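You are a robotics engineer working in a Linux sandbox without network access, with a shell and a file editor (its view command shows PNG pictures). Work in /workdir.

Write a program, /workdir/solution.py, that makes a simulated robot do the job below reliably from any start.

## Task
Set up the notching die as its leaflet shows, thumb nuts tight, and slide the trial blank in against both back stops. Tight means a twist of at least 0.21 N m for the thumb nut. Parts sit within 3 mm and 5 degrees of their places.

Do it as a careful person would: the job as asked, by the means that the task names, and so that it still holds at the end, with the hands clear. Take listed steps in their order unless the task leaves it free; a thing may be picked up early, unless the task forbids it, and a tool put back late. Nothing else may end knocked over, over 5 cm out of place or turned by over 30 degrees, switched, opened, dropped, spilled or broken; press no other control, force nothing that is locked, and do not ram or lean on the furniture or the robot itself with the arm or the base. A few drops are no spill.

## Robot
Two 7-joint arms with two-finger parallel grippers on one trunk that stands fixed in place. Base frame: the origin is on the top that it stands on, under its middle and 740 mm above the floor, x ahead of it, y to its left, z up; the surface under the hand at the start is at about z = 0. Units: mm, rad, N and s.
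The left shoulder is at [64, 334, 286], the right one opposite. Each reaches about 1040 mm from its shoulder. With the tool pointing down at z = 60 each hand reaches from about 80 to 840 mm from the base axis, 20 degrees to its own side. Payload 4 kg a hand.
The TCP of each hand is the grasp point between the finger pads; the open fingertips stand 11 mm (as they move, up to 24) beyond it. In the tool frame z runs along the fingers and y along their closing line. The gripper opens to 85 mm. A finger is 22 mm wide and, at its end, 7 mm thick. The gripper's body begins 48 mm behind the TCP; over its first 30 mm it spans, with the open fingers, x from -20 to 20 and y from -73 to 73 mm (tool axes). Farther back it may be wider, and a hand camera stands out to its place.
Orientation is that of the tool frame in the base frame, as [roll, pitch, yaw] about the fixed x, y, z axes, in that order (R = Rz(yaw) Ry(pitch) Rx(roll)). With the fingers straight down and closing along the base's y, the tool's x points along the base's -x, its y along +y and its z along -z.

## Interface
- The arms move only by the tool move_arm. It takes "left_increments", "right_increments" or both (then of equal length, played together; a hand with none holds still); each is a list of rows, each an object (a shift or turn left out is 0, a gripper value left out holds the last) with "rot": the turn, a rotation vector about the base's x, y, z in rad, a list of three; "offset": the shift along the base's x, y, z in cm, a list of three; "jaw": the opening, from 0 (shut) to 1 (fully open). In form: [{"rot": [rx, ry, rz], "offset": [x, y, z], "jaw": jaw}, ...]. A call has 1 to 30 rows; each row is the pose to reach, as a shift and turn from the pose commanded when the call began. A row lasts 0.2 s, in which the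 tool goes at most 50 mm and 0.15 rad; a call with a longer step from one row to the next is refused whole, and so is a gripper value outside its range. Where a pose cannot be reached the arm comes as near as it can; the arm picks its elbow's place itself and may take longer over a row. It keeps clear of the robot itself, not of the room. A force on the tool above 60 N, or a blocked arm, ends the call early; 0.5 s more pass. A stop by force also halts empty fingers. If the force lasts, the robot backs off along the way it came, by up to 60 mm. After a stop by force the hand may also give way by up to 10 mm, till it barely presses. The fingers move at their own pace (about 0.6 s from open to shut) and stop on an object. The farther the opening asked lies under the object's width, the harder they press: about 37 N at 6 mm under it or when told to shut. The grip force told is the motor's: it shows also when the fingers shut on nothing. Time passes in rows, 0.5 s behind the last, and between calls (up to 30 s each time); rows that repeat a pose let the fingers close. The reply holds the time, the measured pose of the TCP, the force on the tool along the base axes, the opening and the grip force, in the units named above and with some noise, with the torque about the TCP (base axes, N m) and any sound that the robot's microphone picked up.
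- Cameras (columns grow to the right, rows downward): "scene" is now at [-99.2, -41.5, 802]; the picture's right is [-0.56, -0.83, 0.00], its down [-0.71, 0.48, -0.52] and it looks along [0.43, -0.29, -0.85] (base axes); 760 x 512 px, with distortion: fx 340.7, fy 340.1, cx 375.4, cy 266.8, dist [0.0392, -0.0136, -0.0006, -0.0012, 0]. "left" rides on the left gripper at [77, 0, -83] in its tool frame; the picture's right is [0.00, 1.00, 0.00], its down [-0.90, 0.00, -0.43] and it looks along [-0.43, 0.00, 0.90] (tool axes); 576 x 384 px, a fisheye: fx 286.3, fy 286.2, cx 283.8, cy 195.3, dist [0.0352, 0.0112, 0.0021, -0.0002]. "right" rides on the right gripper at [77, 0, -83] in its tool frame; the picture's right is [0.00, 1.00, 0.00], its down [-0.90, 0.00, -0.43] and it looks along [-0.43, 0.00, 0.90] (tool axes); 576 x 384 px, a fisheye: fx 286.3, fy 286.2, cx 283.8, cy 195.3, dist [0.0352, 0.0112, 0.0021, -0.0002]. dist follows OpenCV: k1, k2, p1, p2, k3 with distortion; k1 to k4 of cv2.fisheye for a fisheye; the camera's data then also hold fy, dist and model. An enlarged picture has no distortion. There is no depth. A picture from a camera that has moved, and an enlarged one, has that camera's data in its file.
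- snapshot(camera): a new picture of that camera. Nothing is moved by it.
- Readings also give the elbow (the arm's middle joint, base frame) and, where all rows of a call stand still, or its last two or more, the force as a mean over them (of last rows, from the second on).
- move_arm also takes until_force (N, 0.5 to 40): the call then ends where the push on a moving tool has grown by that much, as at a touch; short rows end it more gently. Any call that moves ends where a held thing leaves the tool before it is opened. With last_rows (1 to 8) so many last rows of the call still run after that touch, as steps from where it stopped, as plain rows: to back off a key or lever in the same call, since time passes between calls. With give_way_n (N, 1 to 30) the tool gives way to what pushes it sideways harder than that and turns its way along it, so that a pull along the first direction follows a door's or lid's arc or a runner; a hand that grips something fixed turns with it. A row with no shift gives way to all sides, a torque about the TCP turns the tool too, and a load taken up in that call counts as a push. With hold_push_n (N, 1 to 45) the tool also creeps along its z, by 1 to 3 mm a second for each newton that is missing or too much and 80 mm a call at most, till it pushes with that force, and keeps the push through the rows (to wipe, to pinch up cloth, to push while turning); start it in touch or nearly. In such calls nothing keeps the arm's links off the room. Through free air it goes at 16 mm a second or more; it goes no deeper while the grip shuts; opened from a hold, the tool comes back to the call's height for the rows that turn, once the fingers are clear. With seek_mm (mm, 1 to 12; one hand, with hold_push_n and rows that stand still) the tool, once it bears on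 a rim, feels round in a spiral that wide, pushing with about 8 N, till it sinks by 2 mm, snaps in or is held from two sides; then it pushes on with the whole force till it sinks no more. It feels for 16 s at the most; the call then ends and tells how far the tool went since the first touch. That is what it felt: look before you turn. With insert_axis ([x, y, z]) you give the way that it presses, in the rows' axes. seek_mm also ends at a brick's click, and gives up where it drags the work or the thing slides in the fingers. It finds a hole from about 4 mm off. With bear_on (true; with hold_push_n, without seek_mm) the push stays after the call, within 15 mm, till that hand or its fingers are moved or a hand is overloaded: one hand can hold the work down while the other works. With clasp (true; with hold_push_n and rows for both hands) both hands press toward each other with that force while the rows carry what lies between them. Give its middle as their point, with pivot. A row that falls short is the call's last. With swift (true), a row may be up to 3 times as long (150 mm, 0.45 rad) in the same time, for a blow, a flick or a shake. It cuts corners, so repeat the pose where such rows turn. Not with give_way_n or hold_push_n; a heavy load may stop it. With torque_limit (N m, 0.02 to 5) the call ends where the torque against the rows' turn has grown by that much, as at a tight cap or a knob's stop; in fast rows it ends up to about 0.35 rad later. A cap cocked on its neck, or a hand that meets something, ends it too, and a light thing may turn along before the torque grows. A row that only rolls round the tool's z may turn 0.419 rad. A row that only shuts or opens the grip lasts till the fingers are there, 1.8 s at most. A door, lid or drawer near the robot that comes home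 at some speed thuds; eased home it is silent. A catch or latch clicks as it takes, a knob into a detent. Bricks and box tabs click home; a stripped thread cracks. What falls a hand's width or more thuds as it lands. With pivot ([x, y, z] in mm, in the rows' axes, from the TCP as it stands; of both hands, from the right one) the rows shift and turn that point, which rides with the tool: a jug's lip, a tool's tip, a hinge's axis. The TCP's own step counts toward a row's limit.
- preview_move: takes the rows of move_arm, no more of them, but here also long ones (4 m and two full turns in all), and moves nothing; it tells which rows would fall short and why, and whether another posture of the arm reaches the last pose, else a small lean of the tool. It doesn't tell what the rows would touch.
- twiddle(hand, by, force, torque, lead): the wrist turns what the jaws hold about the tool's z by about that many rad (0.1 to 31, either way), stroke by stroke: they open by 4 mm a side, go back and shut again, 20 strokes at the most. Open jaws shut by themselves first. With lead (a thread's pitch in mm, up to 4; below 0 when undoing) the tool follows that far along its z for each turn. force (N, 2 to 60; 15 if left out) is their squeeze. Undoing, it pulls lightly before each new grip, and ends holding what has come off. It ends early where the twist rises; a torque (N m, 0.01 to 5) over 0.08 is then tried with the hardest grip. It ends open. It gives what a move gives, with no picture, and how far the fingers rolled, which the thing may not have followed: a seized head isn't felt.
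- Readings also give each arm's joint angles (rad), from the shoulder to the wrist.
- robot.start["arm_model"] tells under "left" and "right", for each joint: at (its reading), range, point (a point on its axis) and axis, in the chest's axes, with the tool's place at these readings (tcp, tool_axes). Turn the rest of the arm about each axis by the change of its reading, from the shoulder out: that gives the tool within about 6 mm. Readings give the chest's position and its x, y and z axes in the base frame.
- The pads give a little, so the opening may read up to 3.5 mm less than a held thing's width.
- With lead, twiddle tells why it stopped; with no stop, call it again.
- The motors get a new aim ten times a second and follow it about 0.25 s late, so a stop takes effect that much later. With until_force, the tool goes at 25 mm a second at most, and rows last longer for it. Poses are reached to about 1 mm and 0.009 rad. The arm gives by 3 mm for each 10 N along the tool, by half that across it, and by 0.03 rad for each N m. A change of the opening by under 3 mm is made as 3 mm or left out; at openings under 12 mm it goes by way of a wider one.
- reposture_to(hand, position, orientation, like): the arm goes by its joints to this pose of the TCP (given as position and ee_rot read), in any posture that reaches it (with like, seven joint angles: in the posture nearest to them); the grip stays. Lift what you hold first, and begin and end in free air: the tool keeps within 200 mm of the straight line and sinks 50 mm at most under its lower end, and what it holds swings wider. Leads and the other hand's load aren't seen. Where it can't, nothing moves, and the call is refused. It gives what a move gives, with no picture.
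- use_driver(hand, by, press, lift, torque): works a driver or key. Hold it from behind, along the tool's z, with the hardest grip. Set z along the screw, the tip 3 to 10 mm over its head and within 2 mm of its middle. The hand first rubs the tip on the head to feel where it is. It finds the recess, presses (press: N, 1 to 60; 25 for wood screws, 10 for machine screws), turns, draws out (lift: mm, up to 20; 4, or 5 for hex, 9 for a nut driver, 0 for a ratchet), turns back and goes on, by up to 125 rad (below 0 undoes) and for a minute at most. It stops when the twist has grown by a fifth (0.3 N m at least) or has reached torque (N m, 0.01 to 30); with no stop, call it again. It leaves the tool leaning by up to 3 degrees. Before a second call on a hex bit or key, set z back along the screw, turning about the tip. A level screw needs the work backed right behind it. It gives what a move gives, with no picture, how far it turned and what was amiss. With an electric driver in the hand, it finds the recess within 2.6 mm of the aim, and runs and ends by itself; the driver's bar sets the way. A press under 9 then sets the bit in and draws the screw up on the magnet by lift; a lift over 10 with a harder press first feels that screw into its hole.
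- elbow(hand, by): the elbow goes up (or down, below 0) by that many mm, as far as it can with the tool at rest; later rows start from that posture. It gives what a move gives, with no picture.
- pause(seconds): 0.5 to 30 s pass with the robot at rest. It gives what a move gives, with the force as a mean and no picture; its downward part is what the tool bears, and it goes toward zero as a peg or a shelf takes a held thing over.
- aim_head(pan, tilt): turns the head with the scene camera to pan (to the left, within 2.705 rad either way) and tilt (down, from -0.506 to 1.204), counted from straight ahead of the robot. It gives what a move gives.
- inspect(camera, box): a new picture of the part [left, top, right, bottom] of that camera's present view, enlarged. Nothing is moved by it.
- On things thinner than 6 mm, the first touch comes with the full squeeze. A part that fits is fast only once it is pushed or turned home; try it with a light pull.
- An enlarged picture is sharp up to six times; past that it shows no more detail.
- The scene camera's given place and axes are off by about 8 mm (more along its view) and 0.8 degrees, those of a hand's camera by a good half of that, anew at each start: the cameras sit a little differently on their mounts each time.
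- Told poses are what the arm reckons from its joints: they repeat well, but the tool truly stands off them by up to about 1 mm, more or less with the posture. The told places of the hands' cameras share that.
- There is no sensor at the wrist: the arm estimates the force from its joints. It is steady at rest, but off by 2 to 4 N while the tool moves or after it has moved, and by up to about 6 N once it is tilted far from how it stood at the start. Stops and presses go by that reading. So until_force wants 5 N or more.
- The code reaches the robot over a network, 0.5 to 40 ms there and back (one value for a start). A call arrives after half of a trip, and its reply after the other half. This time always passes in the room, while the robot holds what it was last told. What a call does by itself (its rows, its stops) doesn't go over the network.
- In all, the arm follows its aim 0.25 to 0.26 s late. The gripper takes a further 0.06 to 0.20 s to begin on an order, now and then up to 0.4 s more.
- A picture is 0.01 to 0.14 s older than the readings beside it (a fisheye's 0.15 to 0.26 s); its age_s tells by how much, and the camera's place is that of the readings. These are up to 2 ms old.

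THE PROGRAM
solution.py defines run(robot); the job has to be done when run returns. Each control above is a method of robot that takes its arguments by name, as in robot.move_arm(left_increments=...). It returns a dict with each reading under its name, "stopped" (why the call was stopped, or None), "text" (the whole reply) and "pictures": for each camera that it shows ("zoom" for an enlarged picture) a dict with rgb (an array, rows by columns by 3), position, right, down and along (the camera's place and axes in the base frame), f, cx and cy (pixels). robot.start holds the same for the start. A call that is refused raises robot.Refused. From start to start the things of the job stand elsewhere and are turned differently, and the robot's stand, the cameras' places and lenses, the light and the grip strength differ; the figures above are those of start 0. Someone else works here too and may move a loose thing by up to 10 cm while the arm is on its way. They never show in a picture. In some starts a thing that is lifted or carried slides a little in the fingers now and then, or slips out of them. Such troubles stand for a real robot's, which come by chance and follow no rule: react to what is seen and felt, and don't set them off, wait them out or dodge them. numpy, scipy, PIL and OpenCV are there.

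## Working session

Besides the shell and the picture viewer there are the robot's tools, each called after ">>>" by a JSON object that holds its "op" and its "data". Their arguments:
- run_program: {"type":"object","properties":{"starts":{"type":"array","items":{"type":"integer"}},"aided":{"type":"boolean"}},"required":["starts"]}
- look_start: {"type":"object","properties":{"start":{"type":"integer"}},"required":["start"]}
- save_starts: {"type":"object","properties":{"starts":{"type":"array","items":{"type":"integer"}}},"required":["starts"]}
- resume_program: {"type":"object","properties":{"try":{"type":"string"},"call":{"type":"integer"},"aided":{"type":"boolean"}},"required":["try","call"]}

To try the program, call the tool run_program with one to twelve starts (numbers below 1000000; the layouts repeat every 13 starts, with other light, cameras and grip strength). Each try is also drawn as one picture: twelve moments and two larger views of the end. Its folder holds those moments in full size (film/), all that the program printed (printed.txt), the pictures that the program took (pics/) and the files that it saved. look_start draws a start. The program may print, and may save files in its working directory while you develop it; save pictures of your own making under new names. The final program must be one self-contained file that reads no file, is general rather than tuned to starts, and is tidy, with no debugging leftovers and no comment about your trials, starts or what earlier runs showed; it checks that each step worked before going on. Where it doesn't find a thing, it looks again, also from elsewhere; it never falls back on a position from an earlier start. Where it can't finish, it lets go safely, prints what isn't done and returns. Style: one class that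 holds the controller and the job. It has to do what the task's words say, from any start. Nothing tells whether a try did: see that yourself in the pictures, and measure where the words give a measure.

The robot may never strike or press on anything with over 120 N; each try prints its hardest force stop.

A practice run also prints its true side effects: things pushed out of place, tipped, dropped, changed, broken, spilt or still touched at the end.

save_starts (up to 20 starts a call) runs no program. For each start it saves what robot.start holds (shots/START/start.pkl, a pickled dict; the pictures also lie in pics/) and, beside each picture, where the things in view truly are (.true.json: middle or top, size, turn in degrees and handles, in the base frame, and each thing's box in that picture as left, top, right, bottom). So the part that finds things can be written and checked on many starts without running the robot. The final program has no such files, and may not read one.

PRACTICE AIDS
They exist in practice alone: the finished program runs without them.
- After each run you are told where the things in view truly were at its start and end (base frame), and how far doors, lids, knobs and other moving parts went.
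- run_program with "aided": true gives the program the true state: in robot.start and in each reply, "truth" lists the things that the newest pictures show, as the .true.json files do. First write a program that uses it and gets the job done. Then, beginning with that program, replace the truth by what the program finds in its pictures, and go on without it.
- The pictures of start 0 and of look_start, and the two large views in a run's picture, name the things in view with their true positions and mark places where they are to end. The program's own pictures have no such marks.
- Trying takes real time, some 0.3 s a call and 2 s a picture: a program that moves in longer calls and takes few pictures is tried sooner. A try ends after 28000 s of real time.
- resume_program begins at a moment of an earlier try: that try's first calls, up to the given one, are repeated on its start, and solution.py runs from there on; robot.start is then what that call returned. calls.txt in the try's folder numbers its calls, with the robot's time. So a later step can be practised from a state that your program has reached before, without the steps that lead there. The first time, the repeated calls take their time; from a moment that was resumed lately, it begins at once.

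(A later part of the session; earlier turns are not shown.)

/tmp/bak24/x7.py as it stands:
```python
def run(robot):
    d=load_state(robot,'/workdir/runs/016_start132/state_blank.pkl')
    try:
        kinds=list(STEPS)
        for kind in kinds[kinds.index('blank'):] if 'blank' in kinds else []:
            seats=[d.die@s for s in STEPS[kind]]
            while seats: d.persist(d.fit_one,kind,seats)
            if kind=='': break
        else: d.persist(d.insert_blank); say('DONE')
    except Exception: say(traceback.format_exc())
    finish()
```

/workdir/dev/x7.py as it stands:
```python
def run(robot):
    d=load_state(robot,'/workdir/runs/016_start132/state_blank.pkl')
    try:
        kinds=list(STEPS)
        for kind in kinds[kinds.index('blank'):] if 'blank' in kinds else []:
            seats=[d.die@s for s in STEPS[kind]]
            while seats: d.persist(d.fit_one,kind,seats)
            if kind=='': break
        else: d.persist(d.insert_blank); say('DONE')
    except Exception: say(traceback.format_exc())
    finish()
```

```bash
cd /workdir; ls; ls dev | head -100; wc -l dev/p*.py
```

```text
dev
pics
runs
shots
solution.py
start0
a.txt
b.txt
bak19
bak22
bak23
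bak24
bak26
bak27
bak28
base.py
build.py
c1009.pkl
col.py
dbg.py
e1.py
e10.py
e11.py
e12.py
e13.py
e14.py
e15.py
e16.py
e17.py
e18.py
e19.py
e2.py
e20.py
e21.py
e22.py
e23.py
e24.py
e25.py
e3.py
e4.py
e5.py
e6.py
e7.py
e8.py
e9.py
ed.py
inj.sh
kin.py
l1.png
l2.png
l3.png
lay.py
m.png
m2.png
m3.png
mont.py
nip.py
o0.png
o1.png
o10.png
o11.png
o12.png
o13.png
o14.png
o15.png
o16.png
o17.png
o2.png
o3.png
o4.png
o5.png
o6.png
o7.png
o8.png
o9.png
old_p4_blank.txt
p1_geo.py
p2_vis.py
p2b_det.py
p2c_job.py
p3_cls.py
p4_blank.py
par.pkl
proto.py
rs.sh
seeks.pkl
sh.py
sheet.py
sheet0.png
sheet12.png
sheet4.png
sheet8.png
sol.py
st.py
steps.sh
t1.py
t10.py
t11.py
t12.py
t13.py
t14.py
t15.py
t16.py
t17.py
t18.py
t19.py
   371 dev/p1_geo.py
   188 dev/p2_vis.py
   249 dev/p2b_det.py
   236 dev/p2c_job.py
   990 dev/p3_cls.py
   426 dev/p4_blank.py
    74 dev/proto.py
  2534 total
```

```bash
cd /workdir; cat dev/p3_cls.py | sed -n 1,420p
```

```text
# ---------------------------------------------------------------------------- controller and job

AIR = 16.0
STRIDE = np.array([1, 1, 1, 1, 1, 1, 0.5])
ROUNDS, TRIES = 40, 10
AWKWARD = 9.0
DRAG_FORCE = 28
TWIST, TIGHT = 0.35, 0.25
PITCH, NUT_OPENING, STROKE = 1.25, 44, 12
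PLACES = np.array([(-200, -330), (120, -330), (120, 0), (120, 330), (-200, 330), (-200, 0)])
MOUNT_ERROR = np.array([4, 4, 7, 0.007, 0.007, 0.007])
DIE_BODIES = len(SHAPES["die"].bodies)
LEAFLET_WIDTH, LEAFLET_TOP, LEAFLET_LEAN = 420, 275, 0.3
WORK_WIDTH = 1240


def loose_thing(kind, pose, match, doubt):
    """A part as it was sighted; failed lists the tool poses in which it was tried before."""
    return SimpleNamespace(kind=kind, pose=pose, match=match, doubt=doubt, loose=True, failed=[])


def tried(thing, tool):
    """How often a thing was reached for in about this way."""
    return sum(sum(np.divide(apart(tool, failed), (15, 0.25))) < 1 for failed in thing.failed)


class DieSetter:
    """Finds the die and its parts and puts them together, with whichever arm suits each step.

    A step that did not work raises RuntimeError and is tried again; LookupError ends the job.
    """

    def __init__(self, robot):
        self.robot, self.readings = robot, dict(robot.start)
        chest, axes = np.array(self.readings["chest position"]), np.array(self.readings["chest axes"])
        self.shoulder = {}
        for hand in HANDS:
            foot, hinge = self.readings["arm_model"][hand]["point"][:2]
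            self.shoulder[hand] = chest + np.array([foot[0], foot[1], hinge[2]]) @ axes
        self.mishaps = (RuntimeError, ValueError, robot.Refused)
        self.mount = {}
        self.offset = {hand: np.zeros(3) for hand in HANDS}
        self.refused = {hand: [] for hand in HANDS}
        self.dead_ends = {hand: [] for hand in HANDS}
        self.active = None
        self.die = None
        self.things = []
        self.mistakes = []
        self.last_seen = {}
        self.fallen = set()
        self.drags = 0
        self.eyes = []
        self.load = None
        self.stand = None
        self.fed = False
        self.undone = [f"setting the {kind}s" for kind in STEPS] + ["tightening the nuts", "sliding the blank in"]
        self.mat = np.zeros(GRID.shape[:2], bool)
        self.stuff = np.zeros(GRID.shape[:2], bool)
        self.barred = np.zeros(GRID.shape[:2], bool)
        self.map_obstacles()

    # ------------------------------------------------------------------ readings and plain moves

    def command(self, control, **arguments):
        """Calls one of the robot's controls; returns why it was stopped, or None."""
        self.readings.update(getattr(self.robot, control)(**arguments))
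        stopped = self.readings["stopped"]
        if self.load and ("left the tool" in (stopped or "") or not self.holding(self.load)):
            raise RuntimeError(f"the {self.load.thing.kind} slipped")
        return stopped

    def tool(self, hand):
        spin = Rotation.from_euler("xyz", self.readings[f"{hand}_ee_rot"]).as_rotvec()
        return shift(*(self.readings[f"{hand}_position"] + self.offset[hand])) @ turn(spin)

    def joints(self, hand):
        return SIGNS[hand] * self.readings[f"{hand}_joint angles"]

    def opening(self, hand):
        return int(np.clip(round(self.readings[f"{hand}_opening"]), 0, OPEN))

    def carries(self, hand):
        return self.load is not None and self.load.hand == hand

    def nearer_hand(self, pose=None):
        """The hand whose arm stands nearer to a pose, by default to the die."""
        place = (self.die if pose is None else pose)[:3, 3]
        return min(HANDS, key=lambda hand: np.linalg.norm(self.shoulder[hand] - place))

    def rows(self, hand, poses, opening=None):
        start, rows = self.tool(hand), []
        for pose in poses:
            vector = difference(start, pose)
            rows.append({"offset": (vector[:3] / 10).tolist(), "rot": vector[3:].tolist()})
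            if opening is not None:
                rows[-1]["jaw"] = float(opening / OPEN)
        return {f"{hand}_increments": rows}

    def follow(self, hand, poses, step=48.0, rest=0, opening=None, **options):
        """Leads the tool through poses, at most step mm a row; returns why it was stopped."""
        poses = list(poses) + [poses[-1]] * rest
        while poses:
            path = [self.tool(hand)]
            for pose in poses:
                start, vector = path[-1], difference(path[-1], pose)
                length, angle = apart(start, pose)
                count = int(max(length / step, angle / 0.14)) + 1
                path += [advanced(start, vector * k / count) for k in range(1, count + 1)]
            stopped = self.command("move_arm", **self.rows(hand, path[1:22], opening), **options)
            if stopped:
                return stopped
            if apart(self.tool(hand), path[:22][-1])[0] > 25:
                return "the arm fell short"
            poses = path[22:]
        return None

    def move(self, hand, *poses, **options):
        """Like follow, for free air, where nothing may stop the tool.

        Rows count from the commanded pose, which lies beyond the tool's while that presses on
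        something. What is left over from such a start is made up for.
        """
        stopped = self.follow(hand, poses, **options)
        if not stopped and apart(self.tool(hand), poses[-1])[0] > 2.5:
            stopped = self.follow(hand, poses[-1:], **options)
        length, angle = apart(self.tool(hand), poses[-1])
        if stopped or length > 4 or angle > 0.05:
            raise RuntimeError(f"the {hand} hand did not get through: {stopped or 'it fell short'}")

    def meets(self, hand, goal, step, force=9):
        """Feels its way to a pose; tells whether it met something. As friction can feign a touch, it has to repeat."""
        places = [np.full(3, np.inf)]
        while self.follow(hand, [goal], step=step, rest=1, until_force=force):
            places.append(self.tool(hand)[:3, 3])
            if np.linalg.norm(places[-1] - places[-2]) < 3 or len(places) > 4:
                return apart(self.tool(hand), goal)[0] > 1.5
        return False

    def reposture(self, hand, joints):
        """Goes to a posture by the joints; returns False if the robot refuses to."""
        tool = forward(self.shoulder[hand], joints)[2]
        angles = Rotation.from_matrix(tool[:3, :3]).as_euler("xyz")
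        try:
            stopped = self.command("reposture_to", hand=hand, position=(tool[:3, 3] - self.offset[hand]).tolist(),
                                   orientation=angles.tolist(), like=(SIGNS[hand] * joints).tolist())
        except self.robot.Refused:
            return False
        if stopped:
            raise RuntimeError(f"the {hand} arm did not get through: {stopped}")
        return True

    # ------------------------------------------------------------------ keeping clear

    def map_obstacles(self):
        """Reads from the bench map its near edge, the wall, and distances from clutter, bulky things and leaflets."""
        x, middle = GRID[..., 0], 330 if self.die is None else self.die[0, 3]
        self.stuff &= ~self.mat & ~footprint(self.bodies(), 4)
        unknown = ~largest(broad(self.mat | footprint(self.bodies(), 12), 26))
        self.leaflets = np.logical_or.accumulate(broad(unknown & (x > middle + 110), 56), axis=0) | self.barred
        bulky = broad(unknown & (x > middle - 100), 56)
        fall = self.mat[:-5].mean(1) - self.mat[5:].mean(1)
        self.wall = max(middle + 340, x[(fall * (x[5:, 0] > middle + 340)).argmax(), 0])
        self.edge = x[2 + (fall * (x[5:, 0] < 0)).argmin(), 0]
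        self.barriers = [(distance_to(self.stuff & (x > self.edge + 12)) - CELL / 2, HOLDER_TOP, 0),
                         (distance_to(bulky), 110, 0), (distance_to(self.leaflets) - 10, LEAFLET_TOP, LEAFLET_LEAN)]

    def bar_leaflets(self):
        """Notes for good where the leaflets stand, since their print may pass for the mat in a close picture."""
        x, y = (GRID - self.die[:2, 3]).transpose(2, 0, 1)
        depth = (self.leaflets & (x < 340) & (abs(y) < LEAFLET_WIDTH)).mean(0)
        middle = y[0, ndimage.uniform_filter1d(depth, int(LEAFLET_WIDTH / CELL)).argmax()]
        filled = ndimage.maximum_filter1d(self.leaflets, int(200 / CELL), axis=1)
        self.barred = filled & (abs(y - middle) < LEAFLET_WIDTH / 2) | self.leaflets & (abs(y) > WORK_WIDTH / 2 - 100)
        self.things = [thing for thing in self.things if self.in_bounds(thing.pose)]
        self.map_obstacles()

    def leaflet(self):
        """The leaflet that stands behind the die, as a body, if it was seen."""
        foot = GRID[largest(self.barred & (abs(GRID[..., 1] - self.die[1, 3]) < LEAFLET_WIDTH))]
        if not len(foot):
            return []
        foot = rectangle(*np.percentile(foot, (1, 99), axis=0).T.flat)
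        return [solid([(x + LEAFLET_LEAN * z, y, z) for (x, y), z in product(foot, (0, LEAFLET_TOP))])]

    def in_bounds(self, pose):
        """Whether a part of the job could lie there."""
        x, y = place = pose[:2, 3]
        return x > self.edge + 25 and abs(y - self.die[1, 3]) < WORK_WIDTH / 2 and not self.barred[cells(place)]

    def bodies(self, without=None):
        """The solid bodies of the die and of all known things that are not in a hand."""
        found = [] if self.die is None else placed(SHAPES["die"].bodies, self.die)
        for thing in self.things:
            if thing is not without and not (self.load and thing is self.load.thing):
                found += placed(SHAPES[thing.kind].bodies, thing.pose)
        return found

    def canopies(self, without):
        """The pose of the blank while it overhangs its stand, so that nothing can be lifted from under it."""
        return [blank.pose for blank in self.loose("blank")
                if on_stand(blank.pose) and blank is not without and not (self.load and blank is self.load.thing)]

    def surroundings(self, hand, without=None, other=None):
        """What an arm has to keep clear of. The other arm is in a given posture, holds something, or is parked."""
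        mate, bodies = HANDS[hand == "left"], self.bodies(without)
        for pose in self.canopies(without):
            bodies.append(prism(moved(pose, SHAPES["blank"].bodies[0].corners)[:, :2], 0, STAND_TOP))
        if other is None and self.carries(mate):
            other = self.joints(mate)
            bodies += placed(SHAPES[self.load.thing.kind].bodies, self.tool(mate) @ inverse(self.load.grip))
        joints = self.parked(mate) if other is None else other
        tool = forward(self.shoulder[mate], joints)[2]
        robot = TRUNK + links(self.shoulder[mate], joints)
        robot.append((moved(tool, (20, 0, -110)), moved(tool, (0, 0, -50)), 85))
        return SimpleNamespace(bodies=bodies, robot=robot)

    def room(self, hand, joints, around, opening, load=None, floor=None):
        """The least gap that a posture leaves, less a reserve for the arm and for the robot itself.

        load holds points of a carried thing in the tool frame; floor is the height to stay above.
        """
        tool = forward(self.shoulder[hand], joints)[2]
        column, upper, fore, wrist = links(self.shoulder[hand], joints)
        local = gripper(opening).points[::1 if floor is None else 3]
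        local = local if load is None else np.vstack([local, load])
        arm = np.vstack([np.linspace(start, end, 8) for start, end, _ in (fore, wrist)])
        points = np.vstack([moved(tool, local), arm])
        radii = np.r_[np.zeros(len(local)), np.full(len(arm), fore[2])]
        gaps = np.maximum(points[:, 2], self.edge - points[:, 0])
        gaps[:len(local)] += np.where(local[:, 2] < -30, -3, 99)
        if floor is not None:
            gaps = np.minimum(gaps, points[:, 2] - floor)
        gaps = np.minimum(gaps, self.wall - 10 - points[:, 0])
        for distance, height, lean in self.barriers:
            beside = distance[cells(points - lean * points[:, 2:] * X)]
            gaps = np.minimum(gaps, np.maximum(beside, points[:, 2] - height))
        low, high = points.min(0), points.max(0)
        for body in around.bodies:
            if np.linalg.norm(body.middle.clip(low, high) - body.middle) < body.reach + 75:
                gaps = np.minimum(gaps, (points @ body.planes[:, :3].T + body.planes[:, 3]).max(1))
        gaps[len(local):] -= 10
        for start, end, radius in around.robot + [column]:
            gaps = np.minimum(gaps, segment_distance(points, start, end) - radius - 12)
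        own = np.r_[:len(local), len(local) + 10:len(points)]
        gaps[own] = np.minimum(gaps[own], segment_distance(points[own], *upper[:2]) - upper[2] - 12)
        return (gaps - radii).min()

    def nearest(self, hand, tool, joints):
        """The posture for a tool pose that lies nearest to a given one, or None if it is far."""
        options = postures(self.shoulder[hand], tool)
        best = min(options, key=lambda q: np.linalg.norm(q - joints), default=None)
        return best if best is not None and abs(best - joints).max() < 1.2 else None

    def route(self, hand, start, goal, around, opening, load, effort=1500):
        """Postures that lead to a goal through free air when the joints go straight between them, or None."""
        def room(joints):
            return self.room(hand, joints, around, opening, load, floor=30)

        def free(joints):
            return (excess(joints, 0.03) <= excess(start, 0.03)
                    and all(abs(joints - q).max() > 0.2 for q in self.refused[hand])
                    and room(joints) >= min(air, *(gap - 2 + air * np.linalg.norm(joints - q) for q, gap in ends)))

        ends, air, hints = [(joints, room(joints)) for joints in (start, goal)], AIR, []
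        for joints in (start, goal):
            lifted = joints
            for rise in (60, 140, 220, 300):
                lifted = self.nearest(hand, shift(z=rise) @ forward(self.shoulder[hand], joints)[2], lifted)
                if lifted is None:
                    break
                hints.append(lifted)
            for lean, bend in ((0.1, 1.6), (-0.3, 1.75)):
                hints += [np.r_[joints[0], lean, 0, bend, wrist] for wrist in
                          (joints[4:], *((0, np.pi - lean - bend, roll) for roll in (start[6], goal[6])))]
        chain = shortest([start, goal] + list(filter(free, hints)), free)
        for air in (AIR, AIR / 2):
            chain = chain or explored(start, goal, hints, free, effort // 2)
        return chain

    def access(self, hand, joints, around, opening, load):
        """A cost for the way from a posture out to the parked one; infinite if none is found."""
        outside = np.r_[self.parked(hand)[:6], joints[6]]
        for cost, effort in ((0, 0), (2.5, 300)):
            if self.route(hand, joints, outside, around, opening, load, effort):
                return cost
        return np.inf

    def travel(self, hand, goal, opening=None):
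        """Takes an arm to a posture through free air, once the other arm is out of the way."""
        if not self.carries(HANDS[hand == "left"]):
            self.park(HANDS[hand == "left"])
        self.go(hand, goal, opening)

    def go(self, hand, goal, opening=None):
        """Takes an arm to a posture, by another way wherever the robot refuses one."""
        mate, self.active = HANDS[hand == "left"], hand
        load = cargo(self.load.thing.kind, self.load.grip) if self.carries(hand) else None
        around = self.surroundings(hand, other=None if self.carries(mate) else self.joints(mate))
        self.refused[hand].clear()
        for stride in (1.3, 0.5, 0.5, 0.3, 0.3):
            route = self.route(hand, self.joints(hand), goal, around, self.opening(hand), load)
            if route is None:
                break
            steps = [joints for start, end in zip(route, route[1:]) for joints in
                     np.linspace(start, end, int((abs(end - start) * STRIDE).max() / stride) + 2)[1:]]
            refused = next((joints for joints in steps if not self.reposture(hand, joints)), None)
            if refused is None or abs(self.joints(hand) - goal).max() < 0.35:
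                return self.move(hand, forward(self.shoulder[hand], goal)[2], rest=1, opening=opening)
            if stride < 1 and min(abs(refused - end).max() for end in (goal, self.joints(hand))) > 0.25:
                self.refused[hand].append(refused)
        self.dead_ends[hand].append(goal)
        raise RuntimeError(f"the {hand} arm finds no free way")

    def shunned(self, hand, joints):
        """A cost for postures like those to which no way was found before."""
        return 3 * sum(abs(joints - end).max() < 0.4 for end in self.dead_ends[hand])

    def parked(self, hand):
        """The posture of an arm that is turned aside, high above the bench."""
        side = np.sign(self.shoulder[hand][1])
        return np.array([1.65 * side, 0.08, 0, 1.64, 0, 1.42, self.joints(hand)[6].clip(-2.5, 2.5)])

    def park(self, hand):
        if abs(self.joints(hand) - self.parked(hand)).max() > 0.25:
            self.go(hand, self.parked(hand))

    # ------------------------------------------------------------------ looking

    def picture(self, camera, box):
        self.command("inspect", camera=camera, box=[int(edge) for edge in box])
        view = make_view(self.readings["pictures"]["zoom"], self.mount.get(camera, np.eye(4)))
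        robot = TRUNK[:3] + [link for hand in HANDS for link in links(self.shoulder[hand], self.joints(hand))
                             [:2 if hand == camera else 4]]
        view.screens = [rod(start, end, radius + 8) for start, end, radius in robot]
        for hand in HANDS:
            if hand == camera:
                tool = view.told @ inverse(CAMERA)
                self.offset[hand] = tool[:3, 3] - self.readings[f"{hand}_position"]
            view.screens += placed(gripper(self.opening(hand)).bodies, self.tool(hand))
        return view

    def look(self, hand, point, half):
        """An enlarged picture from a hand's camera of what lies within half mm of a point."""
        lens = self.robot.start["pictures"][hand]
        size = np.array(lens["rgb"].shape[1::-1])
        local = moved(inverse(self.tool(hand) @ CAMERA @ self.mount.get(hand, np.eye(4))), point)
        aside = np.hypot(*local[:2]) + 1e-6
        centre = (lens["cx"], lens["cy"]) + lens["f"] * np.arctan2(aside, local[2]) * local[:2] / aside
        reach = min(lens["f"] * np.arctan(half / np.linalg.norm(local)), size[1] / 2)
        centre = centre.clip(reach, size - reach)
        return self.picture(hand, np.r_[centre - reach, centre + reach])

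    def look_from_afar(self, point, distance, half, earlier=(), hands=None):
        """Takes a hand to where it has a clear view of a point, unlike the earlier views, and looks."""
        options = []
        for hand, yaw, tilt in product(hands or self.mount, YAWS, (0, 0.3, -0.3, 0.6)):
            upright = turn(Z, yaw) @ turn(Y, tilt) @ DOWN
            sight = moved(upright @ CAMERA @ turn(X, 0.2), (0, 0, distance))
            tool = shift(*(point - sight)) @ upright
            for joints in postures(self.shoulder[hand], tool, [0])[:1]:
                alike = [apart(eye, tool @ CAMERA) for eye in earlier]
                cost = (0.3 * np.linalg.norm(joints - self.joints(hand)) + strain(joints) + abs(tilt)
                        + 2 * (hand != self.active) + self.shunned(hand, joints)
                        + sum(4 * np.exp(-(length / 400) ** 2 - (angle / 1.1) ** 2) for length, angle in alike))
                options.append((cost, hand, joints, moved(tool, CAMERA[:3, 3])))
        ring = point + np.c_[circle(0, 0, half / 2, 8), np.zeros(8)]
        robot = [rod(*link) for hand in HANDS for link in
                 links(self.shoulder[hand], self.joints(hand))[:4 if self.carries(hand) else 1]]
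        robot += [rod(*part) for part in TRUNK[:3]]
        options.sort(key=lambda option: option[0] + 3 * hidden(ring, option[3], robot, 0).mean())
        for _, hand, joints, _ in options:
            if self.room(hand, joints, self.surroundings(hand), int(OPEN), floor=30) > AIR:
                self.travel(hand, joints, OPEN)
                return self.look(hand, point, half)
        raise RuntimeError("no hand can get a view of the place")

    def find_die(self):
        """Finds the die with the head's camera and makes sure of it with a hand's."""
        height, width = self.robot.start["pictures"]["scene"]["rgb"].shape[:2]
        for pan in (None, 0.0, -0.8, 0.8):
            if pan is not None:
                for hand in HANDS:
                    self.park(hand)
                self.command("aim_head", pan=pan, tilt=1.0)
                self.command("pause", seconds=0.5)
            view = self.picture("scene", (0, 0, width, height))
            shown = ~silhouette(view, view.screens, 0)
            for pose in patches(view, "die", colours(view, shown), shown, 0.28)[:2]:
                if self.calibrate(self.nearer_hand(pose), pose):
                    return True
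        raise RuntimeError("the die was not found")

    def calibrate(self, hand, rough):
        """Measures the die and how a hand's camera is mounted, from three sides."""
        earlier, views, poses = [], [], []
        for side in (0, 1, -1, 0, 1, -1):
            distance, half = (310, 240) if side else (420, 330)
            view = self.look_from_afar(moved(rough, (0, 95 * side, SHOE_TOP)), distance, half, earlier, [hand])
            earlier.append(view.eye)
            shown = ~silhouette(view, view.screens, 4)
            found = patches(view, "die", colours(view, shown), shown, 0.45)
            if not found and not views:
                return False
            if found:
                pose, share = align([view], "die", found[0], (5, 5, 3, 0.01, 0.01, 0.04))
                rough = pose if share > 0.7 or not views else rough
                if share > 0.7:
                    views.append(view)
                    poses.append(pose)
            if len(views) == 3:
                break
        if len(views) < 3:
            return False
        self.fit_mount(hand, views, poses, rough if self.die is None else self.die)
        for view in views:
            view.eye = view.told @ self.mount[hand]
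            self.take_in(view)
        return True
```

```bash
cd /workdir; cat dev/p4_blank.py
```

```text
    # ------------------------------------------------------------------ the blank

    def aloft(self, hand, tool):
        """A pose above that of a level tool, and farther out where the arm cannot fold that close."""
        rise = max(60, 110 - tool[2, 3])
        reach = moved(tool, (0, 0, -WRIST)) + rise * Z - self.shoulder[hand]
        stretch = max(0, np.sqrt(max(0, 285 ** 2 - reach[2] ** 2)) / np.hypot(*reach[:2]) - 1)
        return shift(*(stretch * reach[:2]), rise) @ tool

    def overhangs(self, pose):
        """Places to pinch the blank in some pose: the shut tool, and the ways it may come, each with its opening."""
        if on_stand(pose) and self.stand:
            for flat in ledge_tools(self.stand.pose):
                yield flat, [pitched(self.stand.pose, flat, gap) for gap in (8, 22)]
            return
        for grip in rim_grips():
            lower = moved(shift(z=-LEAVE_OPENING / 2 - 7) @ pose @ grip, PAD)
            if np.maximum(lower[:, 2], self.edge - lower[:, 0]).min() > 4:
                yield pose @ grip, [(pose @ grip, LEAVE_OPENING)]

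    def ledges(self, blank, pose):
        """The ways of a hand to an overhang of the blank, if that lay in some pose, and up with it."""
        around = {hand: self.surroundings(hand, blank) for hand in HANDS}
        for hand in HANDS:
            around[hand].bodies.append(prism(rectangle(self.edge, self.wall, -1500, 1500), -60, 0))
        for (flat, approaches), hand in product(self.overhangs(pose), HANDS):
            grip = from_behind(inverse(pose) @ flat)
            cost = pinch_cost(grip) + 3 * tried(blank, flat)
            for rank, (tool, opening) in enumerate(approaches if cost < np.inf else ()):
                outside = withdrawn(tool, grip, pose[:3, 2])
                stations = [(tool, opening, None) for tool in (self.aloft(hand, outside), outside, tool)]
                stations.append((self.aloft(hand, tool), 1, cargo("blank", grip)))
                way = opening and self.way(hand, stations, around[hand])
                if way:
                    way.cost += cost + 0.7 * rank
                    yield SimpleNamespace(**vars(way), hand=hand, flat=flat, grip=grip, tool=tool, outside=outside,
                                          opening=opening)
                    break

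    def feed_way(self, hand, grip, around):
        """The way of a hand that leads the blank as far into the die as it can and draws back, or None."""
        for depth in (27, 15, 3):
            tools = [self.die @ feeding(x, z) @ grip for x, z in ((-85, 67.5), (-55, 67.5), (depth, 65))]
            outside = withdrawn(tools[-1], grip)
            stations = [(self.aloft(hand, tools[0]), 1, cargo("blank", grip))] + [(tool, 1, None) for tool in tools]
            stations += [(tool, LEAVE_OPENING, None) for tool in (tools[-1], outside, self.aloft(hand, outside))]
            way = self.way(hand, stations, around)
            if way:
                way.cost += (27 - depth) / 40
                return SimpleNamespace(**vars(way), tools=tools, outside=outside)
        return None

    def plan_feed(self, hand, grip, around):
        """Like feed_way, but the arm also has to be able to get there."""
        way = self.feed_way(hand, grip, around)
        if way:
            way.cost += self.access(hand, way.joints, around, 1, cargo("blank", grip))
        return way if way and way.cost < np.inf else None

    def plan_pinch(self, blank):
        """The best way to pinch the blank, or None; a grip that also suits the die saves handing it over."""
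        best = None
        for ledge in sorted(self.ledges(blank, blank.pose), key=lambda ledge: ledge.cost):
            hand, limit = ledge.hand, best.cost if best else np.inf
            if ledge.cost > limit:
                break
            around = self.surroundings(hand, blank)
            feed = self.plan_feed(hand, ledge.grip, around)
            ledge.cost += feed.cost if feed else HANDING_COST * (1 + 0.4 * (hand == self.nearer_hand()))
            if ledge.cost < limit:
                ledge.cost += self.access(hand, ledge.last, around, 1, cargo("blank", ledge.grip))
            if ledge.cost < limit:
                ledge.cost += self.access(hand, ledge.joints, self.surroundings(hand), int(OPEN), None)
            best = ledge if ledge.cost < limit else best
        return best

    def track(self, blank):
        """Shifts that lead the blank over free bench till it overhangs the edge where it can be pinched."""
        room = leeway("blank", blank.pose, (self.free_bench(blank) > 0) | (GRID[..., 0] < self.edge + 12))
        row = abs(COARSE[:, 0, 0] - self.edge - BRINK).argmin()
        room[:row] = -50
        total, previous = sliding(room, blank.pose)
        costs, spin = total.reshape(room.shape)[row], turn(Z, heading(blank.pose[:3, 0]))
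        for _ in range(8):
            column = costs.argmin()
            if next(self.ledges(blank, shift(*COARSE[row, column]) @ spin), None):
                return shifts(trail(previous, row * len(costs) + column), blank.pose)
            costs[max(column - 7, 0):column + 8] = np.inf
        raise RuntimeError("the blank cannot be slid to the edge of the bench")

    def plan_haul(self, blank):
        """The press with the fingertips that takes the blank farthest along its track."""
        track, around, best = self.track(blank), {hand: self.surroundings(hand, blank) for hand in HANDS}, None
        for (cost, tool, opening), hand in product(pressings("blank", blank.pose), self.mount):
            if best and cost > 4:
                break
            hover, tip = shift(z=20) @ tool @ shift(z=-80), moved(tool, (0, 0, fingertip(opening)))
            for count in range(len(best.path) if best else 0, len(track)):
                path = track[:count + 1]
                tools = [hover, tool] + [shift(*point) @ tool for point in path] + [shift(*path[-1]) @ hover]
                backed = (tip + path)[:, 0].min() - opening / 2 > self.edge + BRINK - 4
                way = backed and self.way(hand, [(pose, opening, None) for pose in tools], around[hand])
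                if not way or way.gap < 5 or self.shunned(hand, way.joints):
                    break
                best = SimpleNamespace(hand=hand, joints=way.joints, tool=tool, opening=opening, path=path)
        if best is None:
            raise RuntimeError("no hand can slide the blank")
        return best

    def see_blank(self):
        """Measures the blank from two sides, and by it the stand when it is first seen."""
        blank, views = self.find("blank")[0], []
        for _ in range(2):
            views.append(self.look_from_afar(blank.pose[:3, 3], 320, 260, [view.eye for view in views]))
            self.take_in(views[-1])
        tipped = 0.01 * (blank.pose[2, 2] < 0.9995)
        fits = [align(views, "blank", blank.pose, scale * np.array((3, 3, 0.7, tipped, tipped, 0.03)),
                      self.bodies(blank)) for scale in (1, 4)]
        blank.pose, share = max(fits, key=lambda fit: round(fit[1], 1))
        if share < 0.6 or not self.knows(blank):
            self.forget(blank)
            raise RuntimeError("the blank is not where it was")
        if self.stand is None and on_stand(blank.pose):
            pose = shift(z=STAND_TOP - blank.pose[2, 3]) @ blank.pose @ STAND
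            self.stand = SimpleNamespace(kind="stand", pose=pose, loose=False)
            self.things.append(self.stand)
        return blank

    def pinch(self, blank, ledge):
        """Takes the blank by its faces where it overhangs."""
        hand, views = ledge.hand, []
        self.travel(hand, ledge.joints, ledge.opening)
        for near in (False, True):
            if near:
                self.move(hand, ledge.outside, step=12, rest=2)
            views.append(self.look(hand, blank.pose[:3, 3], 200))
        pose, share = align(views, "blank", blank.pose, (3, 3, 2, 0, 0, 0.02), self.bodies(blank))
        blank.failed.append(ledge.flat)
        if share < 0.7 or apart(pose, blank.pose)[0] > (9 if hand in self.mount else 16):
            raise RuntimeError("the blank lies otherwise than it was seen")
        if self.meets(hand, ledge.tool, 5, 8):
            self.move(hand, ledge.outside, step=8)
            raise RuntimeError("the fingers met something under the blank")
        self.set_jaws(hand, 0)
        load = SimpleNamespace(thing=blank, hand=hand, width=1, grip=ledge.grip, jams=0)
        if not self.holding(load):
            self.set_jaws(hand, ledge.opening)
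            self.move(hand, ledge.outside, step=8)
            raise RuntimeError("the blank was not gripped")
        self.load = load
        self.move(hand, shift(z=15) @ ledge.tool, self.aloft(hand, ledge.tool), step=8, rest=2)
        self.mat |= footprint(placed(SHAPES["blank"].bodies, blank.pose), 0) & ~self.stuff & (GRID[..., 0] > self.edge)

    def measure_grip(self, view):
        """Notes how a picture from the other hand shows the blank in the fingers; returns its pose, or None."""
        load = self.load
        tool = self.tool(load.hand)
        pads, expected = tool @ shift(*PAD.mean(0)), tool @ inverse(load.grip)
        screens = self.bodies()[DIE_BODIES:] + placed(SHAPES["blank"].bodies, expected)
        die, share = align([view], "die", self.die, (4, 4, 4, 0.006, 0.006, 0.006), screens)
        if share > 0.8 and apart(expected, self.die)[0] < 250:
            view.eye = self.die @ inverse(die) @ view.eye
        fits = [align([view], "blank", pads @ turn(Y, angle) @ inverse(pads) @ expected,
                      (8, 3, 8, 0.01, 0.1, 0.01), frame=pads) for angle in (0, 0.1, -0.1, 0.35, -0.35, 0.6, -0.6)]
        pose, share = max(fits, key=lambda fit: fit[1])
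        if share < 0.8:
            return None
        grip = from_behind(inverse(pose) @ tool)
        tip = moved(grip, (0, 0, fingertip(1)))
        load.grip = level(*tip[:2], 0, heading(grip[:3, 2]), np.sign(grip[2, 1]) * np.pi / 2)
        return tool @ inverse(grip)

    def see_held_blank(self, point):
        """Brings the other hand's camera over the held blank; returns the blank's pose."""
        hand, eyes = self.load.hand, []
        for _ in range(3):
            view = self.look_from_afar(point, 320, 280, eyes, [HANDS[hand == "left"]])
            eyes.append(view.eye)
            if self.measure_grip(view) is not None:
                return self.tool(hand) @ inverse(self.load.grip)
        raise RuntimeError("the blank is not seen in the fingers")

    def plan_handing(self, giver, taker):
        """Where one hand holds the blank out, and in which grip the other takes it by the opposite edge."""
        grip, around, grips, best = self.load.grip, self.surroundings(taker, other=self.parked(giver)), [], None
        for cost, other in edge_grips():
            if len(grips) < 4 or cost < grips[3][0] - 0.5:
                feed = self.plan_feed(taker, other, around)
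                grips = sorted(grips + [(cost + (feed.cost if feed else HANDING_COST), other)], key=lambda g: g[0])
        around, untidy = self.surroundings(giver), ndimage.uniform_filter(np.float32(~self.mat), int(240 / CELL))
        for x, y, z, yaw in product((300, 400), range(-240, 241, 120), (170, 260), np.arange(24) * np.pi / 12):
            pose = shift(x, y, z) @ turn(Z, yaw)
            effort, held = 2 * untidy[cells((x, y))] + z / 200, pose @ grip
            if held[1, 2] * self.shoulder[giver][1] > -200 or best and effort + grips[0][0] > best.cost:
                continue
            stations = [(held, 1, cargo("blank", grip)), (withdrawn(held, grip), HANDING_OPENING, None)]
            giving = self.way(giver, stations, around)
            for cost, other in grips[:4] if giving else ():
                tool = pose @ turn(Z, np.pi) @ other
                stations = [(withdrawn(tool, other), HANDING_OPENING, None), (tool, HANDING_OPENING, None)]
                taking = self.way(taker, stations, self.surroundings(taker, other=giving.joints))
                cost += effort + giving.cost + (taking.cost if taking else np.inf)
                if cost < (best.cost if best else np.inf):
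                    best = SimpleNamespace(cost=cost, giving=giving.joints, taking=taking.joints, grip=other)
        if best is None:
            raise RuntimeError("the blank cannot be handed over")
        return best

    def hand_over(self):
        """Passes the blank to the other hand, which first measures how it is held."""
        load, blank, giver = self.load, self.load.thing, self.load.hand
        taker = HANDS[giver == "left"]
        plan = self.plan_handing(giver, taker)
        self.travel(giver, plan.giving)
        planned = self.tool(giver) @ inverse(load.grip)
        pose = self.see_held_blank(planned[:3, 3])
        if max(np.divide(apart(pose, planned), (25, 0.2))) > 1:
            return
        flat = shift(*pose[:3, 3]) @ turn(Z, heading(pose[:3, 0]) + np.pi)
        tool = flat @ plan.grip
        self.travel(taker, plan.taking, HANDING_OPENING)
        self.move(taker, withdrawn(tool, plan.grip), rest=1)
        touched = self.meets(taker, tool, 5, 8)
        taken = SimpleNamespace(thing=blank, hand=taker, width=1, grip=plan.grip, jams=0)
        if not touched:
            self.set_jaws(taker, 0)
        if touched or not self.holding(taken):
            self.set_jaws(taker, HANDING_OPENING)
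            self.move(taker, withdrawn(tool, plan.grip), step=10)
            raise RuntimeError("the other hand did not get the blank")
        self.load = taken
        self.set_jaws(giver, HANDING_OPENING)
        self.move(giver, withdrawn(self.tool(giver), load.grip), step=10)

    def feed(self, way):
        """Leads the held blank, watched by the other hand, more than half way in under the strippers, and lets go."""
        load, hand = self.load, self.load.hand
        mate, mouth = HANDS[hand == "left"], moved(self.die, (-90, 0, STUD_TOP))
        self.travel(hand, way.joints)
        self.see_held_blank(mouth)
        watched = self.feed_way(hand, load.grip, self.surroundings(hand, other=self.joints(mate)))
        if not watched:
            self.park(mate)
        around = self.surroundings(hand, other=self.joints(mate))
        way = watched or self.feed_way(hand, load.grip, around)
        if way is None:
            return
        self.go(hand, way.joints)
        for lift in (0, -2, 2):
            self.move(hand, way.tools[0], step=8, rest=2)
            pose = self.measure_grip(self.look(mate, mouth, 240)) if watched else None
            if pose is not None:
                way = self.feed_way(hand, load.grip, around)
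                if way is None:
                    raise RuntimeError("the blank has shifted in the fingers")
                lift += np.clip((self.tool(hand) @ inverse(load.grip) - pose)[2] @ (60, 0, 0, 1), -2, 2)
            first, *others, outside = shift(z=lift) @ (way.tools + [way.outside])
            self.move(hand, first, step=5, rest=1)
            if not self.follow(hand, others, step=4.5, rest=1, until_force=10):
                break
        else:
            load.jams += 1
            self.move(hand, first, self.aloft(hand, first), step=8)
            raise RuntimeError("the blank does not go in under the strippers")
        self.load, self.fed = None, True
        self.forget(load.thing)
        self.set_jaws(hand, LEAVE_OPENING)
        self.move(hand, outside, step=8, rest=2)
        self.move(hand, self.aloft(hand, outside), step=12)

    def blank_in_die(self, view):
        """The blank's pose in the die's frame, if a picture shows it under the strippers."""
        die, screens = self.see_die(view), self.bodies()[3:]
        fits = [align([view], "blank", die @ shift(x) @ HOME, (6, 0.5, 0.4, 0, 0, 0.015), screens)
                for x in range(0, -81, -16)]
        pose, share = max(fits, key=lambda fit: fit[1])
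        return inverse(die) @ pose if share > 0.65 else None

    def push_blank(self, pose):
        """Pushes the blank on with the shut fingers; tells whether it is felt and seen to be at both stops."""
        options, along, start = [], self.die[:3, 0], pose[0, 3] - 12
        for (cost, tool), hand in product(pushings(), self.mount):
            tools = [self.die @ shift(x, 0, z) @ tool for x, z in ((start, 60), (start, 0), (0, 0), (-10, 110))]
            way = self.way(hand, [(tool, 0, None) for tool in tools], self.surroundings(hand))
            options += [(cost + way.cost + (hand != self.active), hand, way.joints, tools)] if way else []
        if not options:
            raise RuntimeError("no hand can get behind the blank")
        _, hand, joints, (_, behind, home, above) = min(options, key=lambda option: option[0])
        self.travel(hand, joints, 0)
        self.move(hand, shift(z=25) @ behind, step=25)
        if self.meets(hand, behind, 5, 7):
            raise RuntimeError("the fingers met something behind the blank")
        if not self.follow(hand, [shift(*-4 * along) @ home], step=3, rest=1, until_force=12):
            self.follow(hand, [shift(*4 * along) @ home], step=0.5, rest=1, until_force=7)
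        short = difference(self.tool(hand), home)[:3] @ along
        self.follow(hand, [shift(*-10 * along) @ self.tool(hand)], step=3)
        self.move(hand, above, step=15, rest=2, opening=OPEN)
        pose = self.blank_in_die(self.look(hand, moved(self.die, HOME[:3, 3]), 160))
        return abs(short) < 3 and pose is not None and abs(pose[0, 3]) < 1.2 and abs(pose[1, 0]) < 0.012

    def insert_blank(self):
        """Takes the blank one stage on, from wherever it is; tells whether it is then at the stops."""
        if self.load:
            hand = self.load.hand
            way = self.load.jams < 2 and self.plan_feed(hand, self.load.grip, self.surroundings(hand))
            if way:
                self.feed(way)
            else:
                self.hand_over()
            return False
        if self.fed:
            pose = self.blank_in_die(self.look_from_afar(moved(self.die, (-40, 0, PLATE_TOP)), 280, 190))
            if pose is not None:
                return self.push_blank(pose)
            self.fallen.add("blank")
        blank = self.see_blank()
        ledge = self.plan_pinch(blank)
        if ledge:
            self.pinch(blank, ledge)
            return False
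        self.fallen.add("blank")
        if blank.pose[0, 3] > self.edge + 150:
            self.survey([(self.edge + 130, blank.pose[1, 3])], 420)
        self.drag(blank, self.plan_haul(blank))
        return False

    # ------------------------------------------------------------------ the job

    def fit_one(self, kind, seats):
        """Tries to put a part on one of the empty seats, which then leaves the list."""
        if self.load:
            self.set_aside(self.free_spots(self.load.thing))
            if kind in self.fallen:
                self.search(kind, self.die[:2, 3], len(self.loose(kind)) + 1)
        for index, seat in enumerate(seats):
            if kind in self.last_seen and np.linalg.norm(self.last_seen[kind] - seat[:2, 3]) < 20:
                self.things.append(loose_thing(kind, seat, 1, 200))
                if self.seated(self.things[-1], seat):
                    del self.last_seen[kind], seats[index]
                    return True
        things = self.find(kind, len(seats))
        things = [thing for thing in things if on_die(thing.pose)] or things[:len(seats)]
        plans = filter(None, (self.plan_pick(thing, seats) for thing in things))
        plan = min(plans, key=lambda plan: plan.cost, default=None)
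        if plan is None or plan.cost > AWKWARD and len(plan.thing.failed) > 2:
            self.bring_out(plan.thing if plan else things[0])
            return False
        if not self.pick(plan):
            return False
        seats.pop(self.put(seats))
        self.drags = 0
        return True

    def recover(self):
        """After a mishap: notes whether the load is lost, and gets the hand up into free air."""
        hand, load, self.load = self.active, self.load, None
        self.command("pause", seconds=1)
        if load and self.holding(load):
            self.load = load
        elif load:
            load.thing.pose = self.tool(load.hand) @ inverse(load.grip)
            self.lose(load.thing)
            if self.opening(load.hand) > 2:
                self.set_jaws(load.hand, min(max(load.width, self.opening(load.hand)) + 9, OPEN))
        if hand and self.tool(hand)[2, 3] < 150:
            self.follow(hand, [self.aloft(hand, self.tool(hand))], step=8, until_force=20)

    def persist(self, step, *arguments):
        """Repeats a step until it tells that it is done."""
        failures = 0
        for _ in range(ROUNDS):
            try:
                if step(*arguments):
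                    return
            except self.mishaps as mishap:
                failures += 1
                with suppress(*self.mishaps):
                    self.recover()
                if failures == TRIES:
                    raise
                print(f"Trying again, since {mishap}.")
        raise RuntimeError("it did not work in many tries")

    def give_up(self):
        """Lowers what a hand holds until it rests on something, and lets go."""
        load = self.load
        if load:
            tool = self.tool(load.hand)
            self.follow(load.hand, [shift(z=10 - tool[2, 3]) @ tool], step=5, until_force=8)
            if load.thing.kind != "blank":
                return self.let_go(80)
            self.load = None
            self.set_jaws(load.hand, LEAVE_OPENING)
            outside = withdrawn(shift(z=5) @ self.tool(load.hand), load.grip)
            self.move(load.hand, outside, self.aloft(load.hand, outside), step=8)

    def work(self):
        try:
            self.persist(self.find_die)
            self.survey(self.die[:2, 3] + PLACES, 460)
            for hand in set(HANDS) - set(self.mount):
                with suppress(*self.mishaps):
                    self.calibrate(hand, self.die)
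            self.bar_leaflets()
            for kind, seats in STEPS.items():
                seats = [self.die @ seat for seat in seats]
                while seats:
                    self.persist(self.fit_one, kind, seats)
                self.undone.pop(0)
            for nut in [thing for thing in self.things if thing.kind == "nut" and not thing.loose]:
                self.persist(self.tighten, nut)
            self.undone.pop(0)
            self.persist(self.insert_blank)
            print("The die is set up and the blank is in.")
        except (*self.mishaps, LookupError) as reason:
            print(f"Stopped, since {reason}. Not done: {', '.join(self.undone)}.")
            with suppress(*self.mishaps):
                self.give_up()
        with suppress(*self.mishaps):
            for hand in HANDS:
                self.park(hand)


def run(robot):
    DieSetter(robot).work()
```

```bash
cd /workdir; cat dev/dbg.py; cat dev/rs.sh; ls runs | tail -15; cat runs/043_start242/printed.txt | tail -30
```

```text
import pickle, time, traceback
LOG=[]
class Tap:
    def __init__(s,robot): s._r=robot; s.start=robot.start; s.Refused=robot.Refused; s.n=0
    def __getattr__(s,name):
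        def call(**kw):
            s.n+=1
            try: r=getattr(s._r,name)(**kw)
            except s.Refused as e:
                trace('REFUSED',name,e); raise
            h=kw.get('hand') or ('left' if 'left_increments' in kw else 'right')
            if name in('move_arm','reposture_to','twiddle'):
                trace(f"#{s.n} t={r['clock']} {name} {h[0]} n={len(kw.get(h+'_increments',[]))} p={r[h+'_position']} F={r[h+'_contact_force']} o={r[h+'_opening']} q={np.round(r[h+'_joint angles'],2).tolist()}",r['stopped'] or '',r.get('sound',''),r.get('heard',''))
            else: trace(f"#{s.n} {name}")
            return r
        return call
TR=open('trace.txt','w')
def trace(*a): print(*a,file=TR,flush=True)
def say(*a): print(*a); trace(*a)
def fmt(p): return f"{np.round(p[:3,3],1).tolist()} yaw {np.degrees(heading(p[:3,0])):.1f} tilt {np.degrees(np.arccos(min(1,p[2,2]))):.1f}"
_pic=DieSetter.picture
def picture(self,camera,box):
    v=_pic(self,camera,box); v.id=len(LOG); z=dict(self.readings['pictures']['zoom']); z['rgb']=cv2.imencode('.png',z['rgb'],[cv2.IMWRITE_PNG_COMPRESSION,1])[1]
    LOG.append(dict(pic=z,camera=camera,mount=self.mount.get(camera,np.eye(4)),screens=v.screens,tool=self.tool(camera) if camera in HANDS else None,die=self.die,call=self.robot.n,truth=self.readings.get('truth'),
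        things=[(t.kind,t.pose.copy()) for t in self.things],load=self.load and (self.load.thing.kind,self.load.grip.copy())))
    trace('  view',v.id,camera,'eye',v.eye[:3,3].round())
    return v
DieSetter.picture=picture
_align=align
def align(views,kind,pose,spread,screens=(),frame=None):
    p,s=_align(views,kind,pose,spread,screens,frame)
    for v in views: LOG[v.id].setdefault('fits',[]).append(dict(kind=kind,start=pose,pose=p,share=s,spread=spread,frame=frame,views=[w.id for w in views],screens=list(screens)))
    return p,s
def finish(): pickle.dump(LOG,open('views.pkl','wb'))
import os
def wrap_method(name,show):
    f=getattr(DieSetter,name)
    def g(self,*a,**k):
        trace('>>',name,*[x.kind+' '+fmt(x.pose) if hasattr(x,'kind') else (x.thing.kind+' '+fmt(x.thing.pose)+f' {x.hand} cost {x.cost:.2f} tilt {np.degrees(np.arccos(-(x.thing.pose@x.grip)[2,2].clip(-1,1))):.0f}' if hasattr(x,'thing') else x if isinstance(x,str) else '' ) for x in a])
        try: r=f(self,*a,**k)
        except RuntimeError as e: trace('<< FAIL',name,e); raise
        if show: trace('<<',name,show(self,a,r))
        return r
    setattr(DieSetter,name,g)
def gf(p): return f"tip {np.round(moved(p,(0,0,24.3))).tolist()} dir {np.degrees(heading(p[:3,2])):.0f} roll {p[2,1]:.0f}"
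for n,sh in dict(seek=lambda s,a,r:[fmt(t.pose)+f' m{t.match:.2f}' for t in s.loose(a[0]) if t.doubt==200],see_held_blank=lambda s,a,r:(fmt(r),gf(s.load.grip)),pick=lambda s,a,r:r,put=None,drag=None,bring_out=None,set_aside=None,recover=None,pinch=None,hand_over=None,feed=None,push_blank=lambda s,a,r:r,
    calibrate=lambda s,a,r:r and (fmt(s.die),np.round(difference(np.eye(4),s.mount[a[0]])*[1,1,1,1e3,1e3,1e3],1).tolist()),
    measure_grip=lambda s,a,r:(r is not None and fmt(inverse(s.die)@r),gf(s.load.grip)),plan_haul=lambda s,a,r:(r.hand,np.round(r.path[-1]).tolist(),len(r.path)),
    seated=lambda s,a,r:(bool(r),fmt(inverse(s.die)@a[0].pose)),tighten=lambda s,a,r:fmt(inverse(s.die)@a[0].pose),
    find=lambda s,a,r:[(np.round(t.pose[:3,3]).tolist(),round(float(t.match),2)) for t in r],
    blank_in_die=lambda s,a,r:r is not None and fmt(r),see_blank=lambda s,a,r:fmt(r.pose),
    plan_pinch=lambda s,a,r:r and (r.hand,gf(r.grip),round(float(r.cost),2)),plan_handing=lambda s,a,r:(gf(r.grip),round(float(r.cost),2))).items(): wrap_method(n,sh)
def save_state(d,name):
    pickle.dump(({k:v for k,v in vars(d).items() if k not in('robot','readings','mishaps')},d.robot.start),open(name+'.pkl','wb')); trace('STATE',name,'after call',d.robot.n)
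def load_state(robot,path,drop=('blank',)):
    st,start=pickle.load(open(path,'rb')); t=Tap(robot); now=dict(robot.start); t.start=start; d=DieSetter(t); vars(d).update(st); d.readings.update(now); return d
_persist=DieSetter.persist
def persist(self,step,*a):
    name=getattr(step,'__name__','')
    if name=='insert_blank' or (name=='fit_one' and len(a[1])==len(STEPS[a[0]])): save_state(self,'state_'+(a[0] if a else 'blank'))
    return _persist(self,step,*a)
DieSetter.persist=persist
def run(robot):
    d=DieSetter(Tap(robot))
    try: d.work()
    except Exception: say(traceback.format_exc())
    finish()
#!/bin/bash
# rs.sh RUN STATE [extra.py]: build a solution that goes on from a saved state
cat > /workdir/dev/x7.py <<F
def run(robot):
    d=load_state(robot,'/workdir/runs/$1/state_$2.pkl')
    try:
        kinds=list(STEPS)
        for kind in kinds[kinds.index('$2'):] if '$2' in kinds else []:
            seats=[d.die@s for s in STEPS[kind]]
            while seats: d.persist(d.fit_one,kind,seats)
            if kind=='$4': break
        else: d.persist(d.insert_blank); say('DONE')
    except Exception: say(traceback.format_exc())
    finish()
F
python3 /workdir/dev/build.py dbg.py x7.py $3; grep "STATE state_$2" /workdir/runs/$1/trace.txt | head -1
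038_start237
039_start236
040_start236
041_start236
042_start236
043_start242
043_start243
043_start244
043_start246
043_start247
043_start248
043_start250
043_start252
043_start254
043_start258
A nut is down; the twist read 0.44 N m.
A nut is down; the twist read 0.39 N m.
Trying again, since the right arm finds no free way.
Trying again, since the right arm finds no free way.
Trying again, since the right arm finds no free way.
Trying again, since the right arm finds no free way.
Trying again, since the right arm finds no free way.
Trying again, since the right arm finds no free way.
Trying again, since the right arm finds no free way.
Trying again, since the right arm finds no free way.
Trying again, since the right arm finds no free way.
Stopped, since the right arm finds no free way. Not done: sliding the blank in.
```

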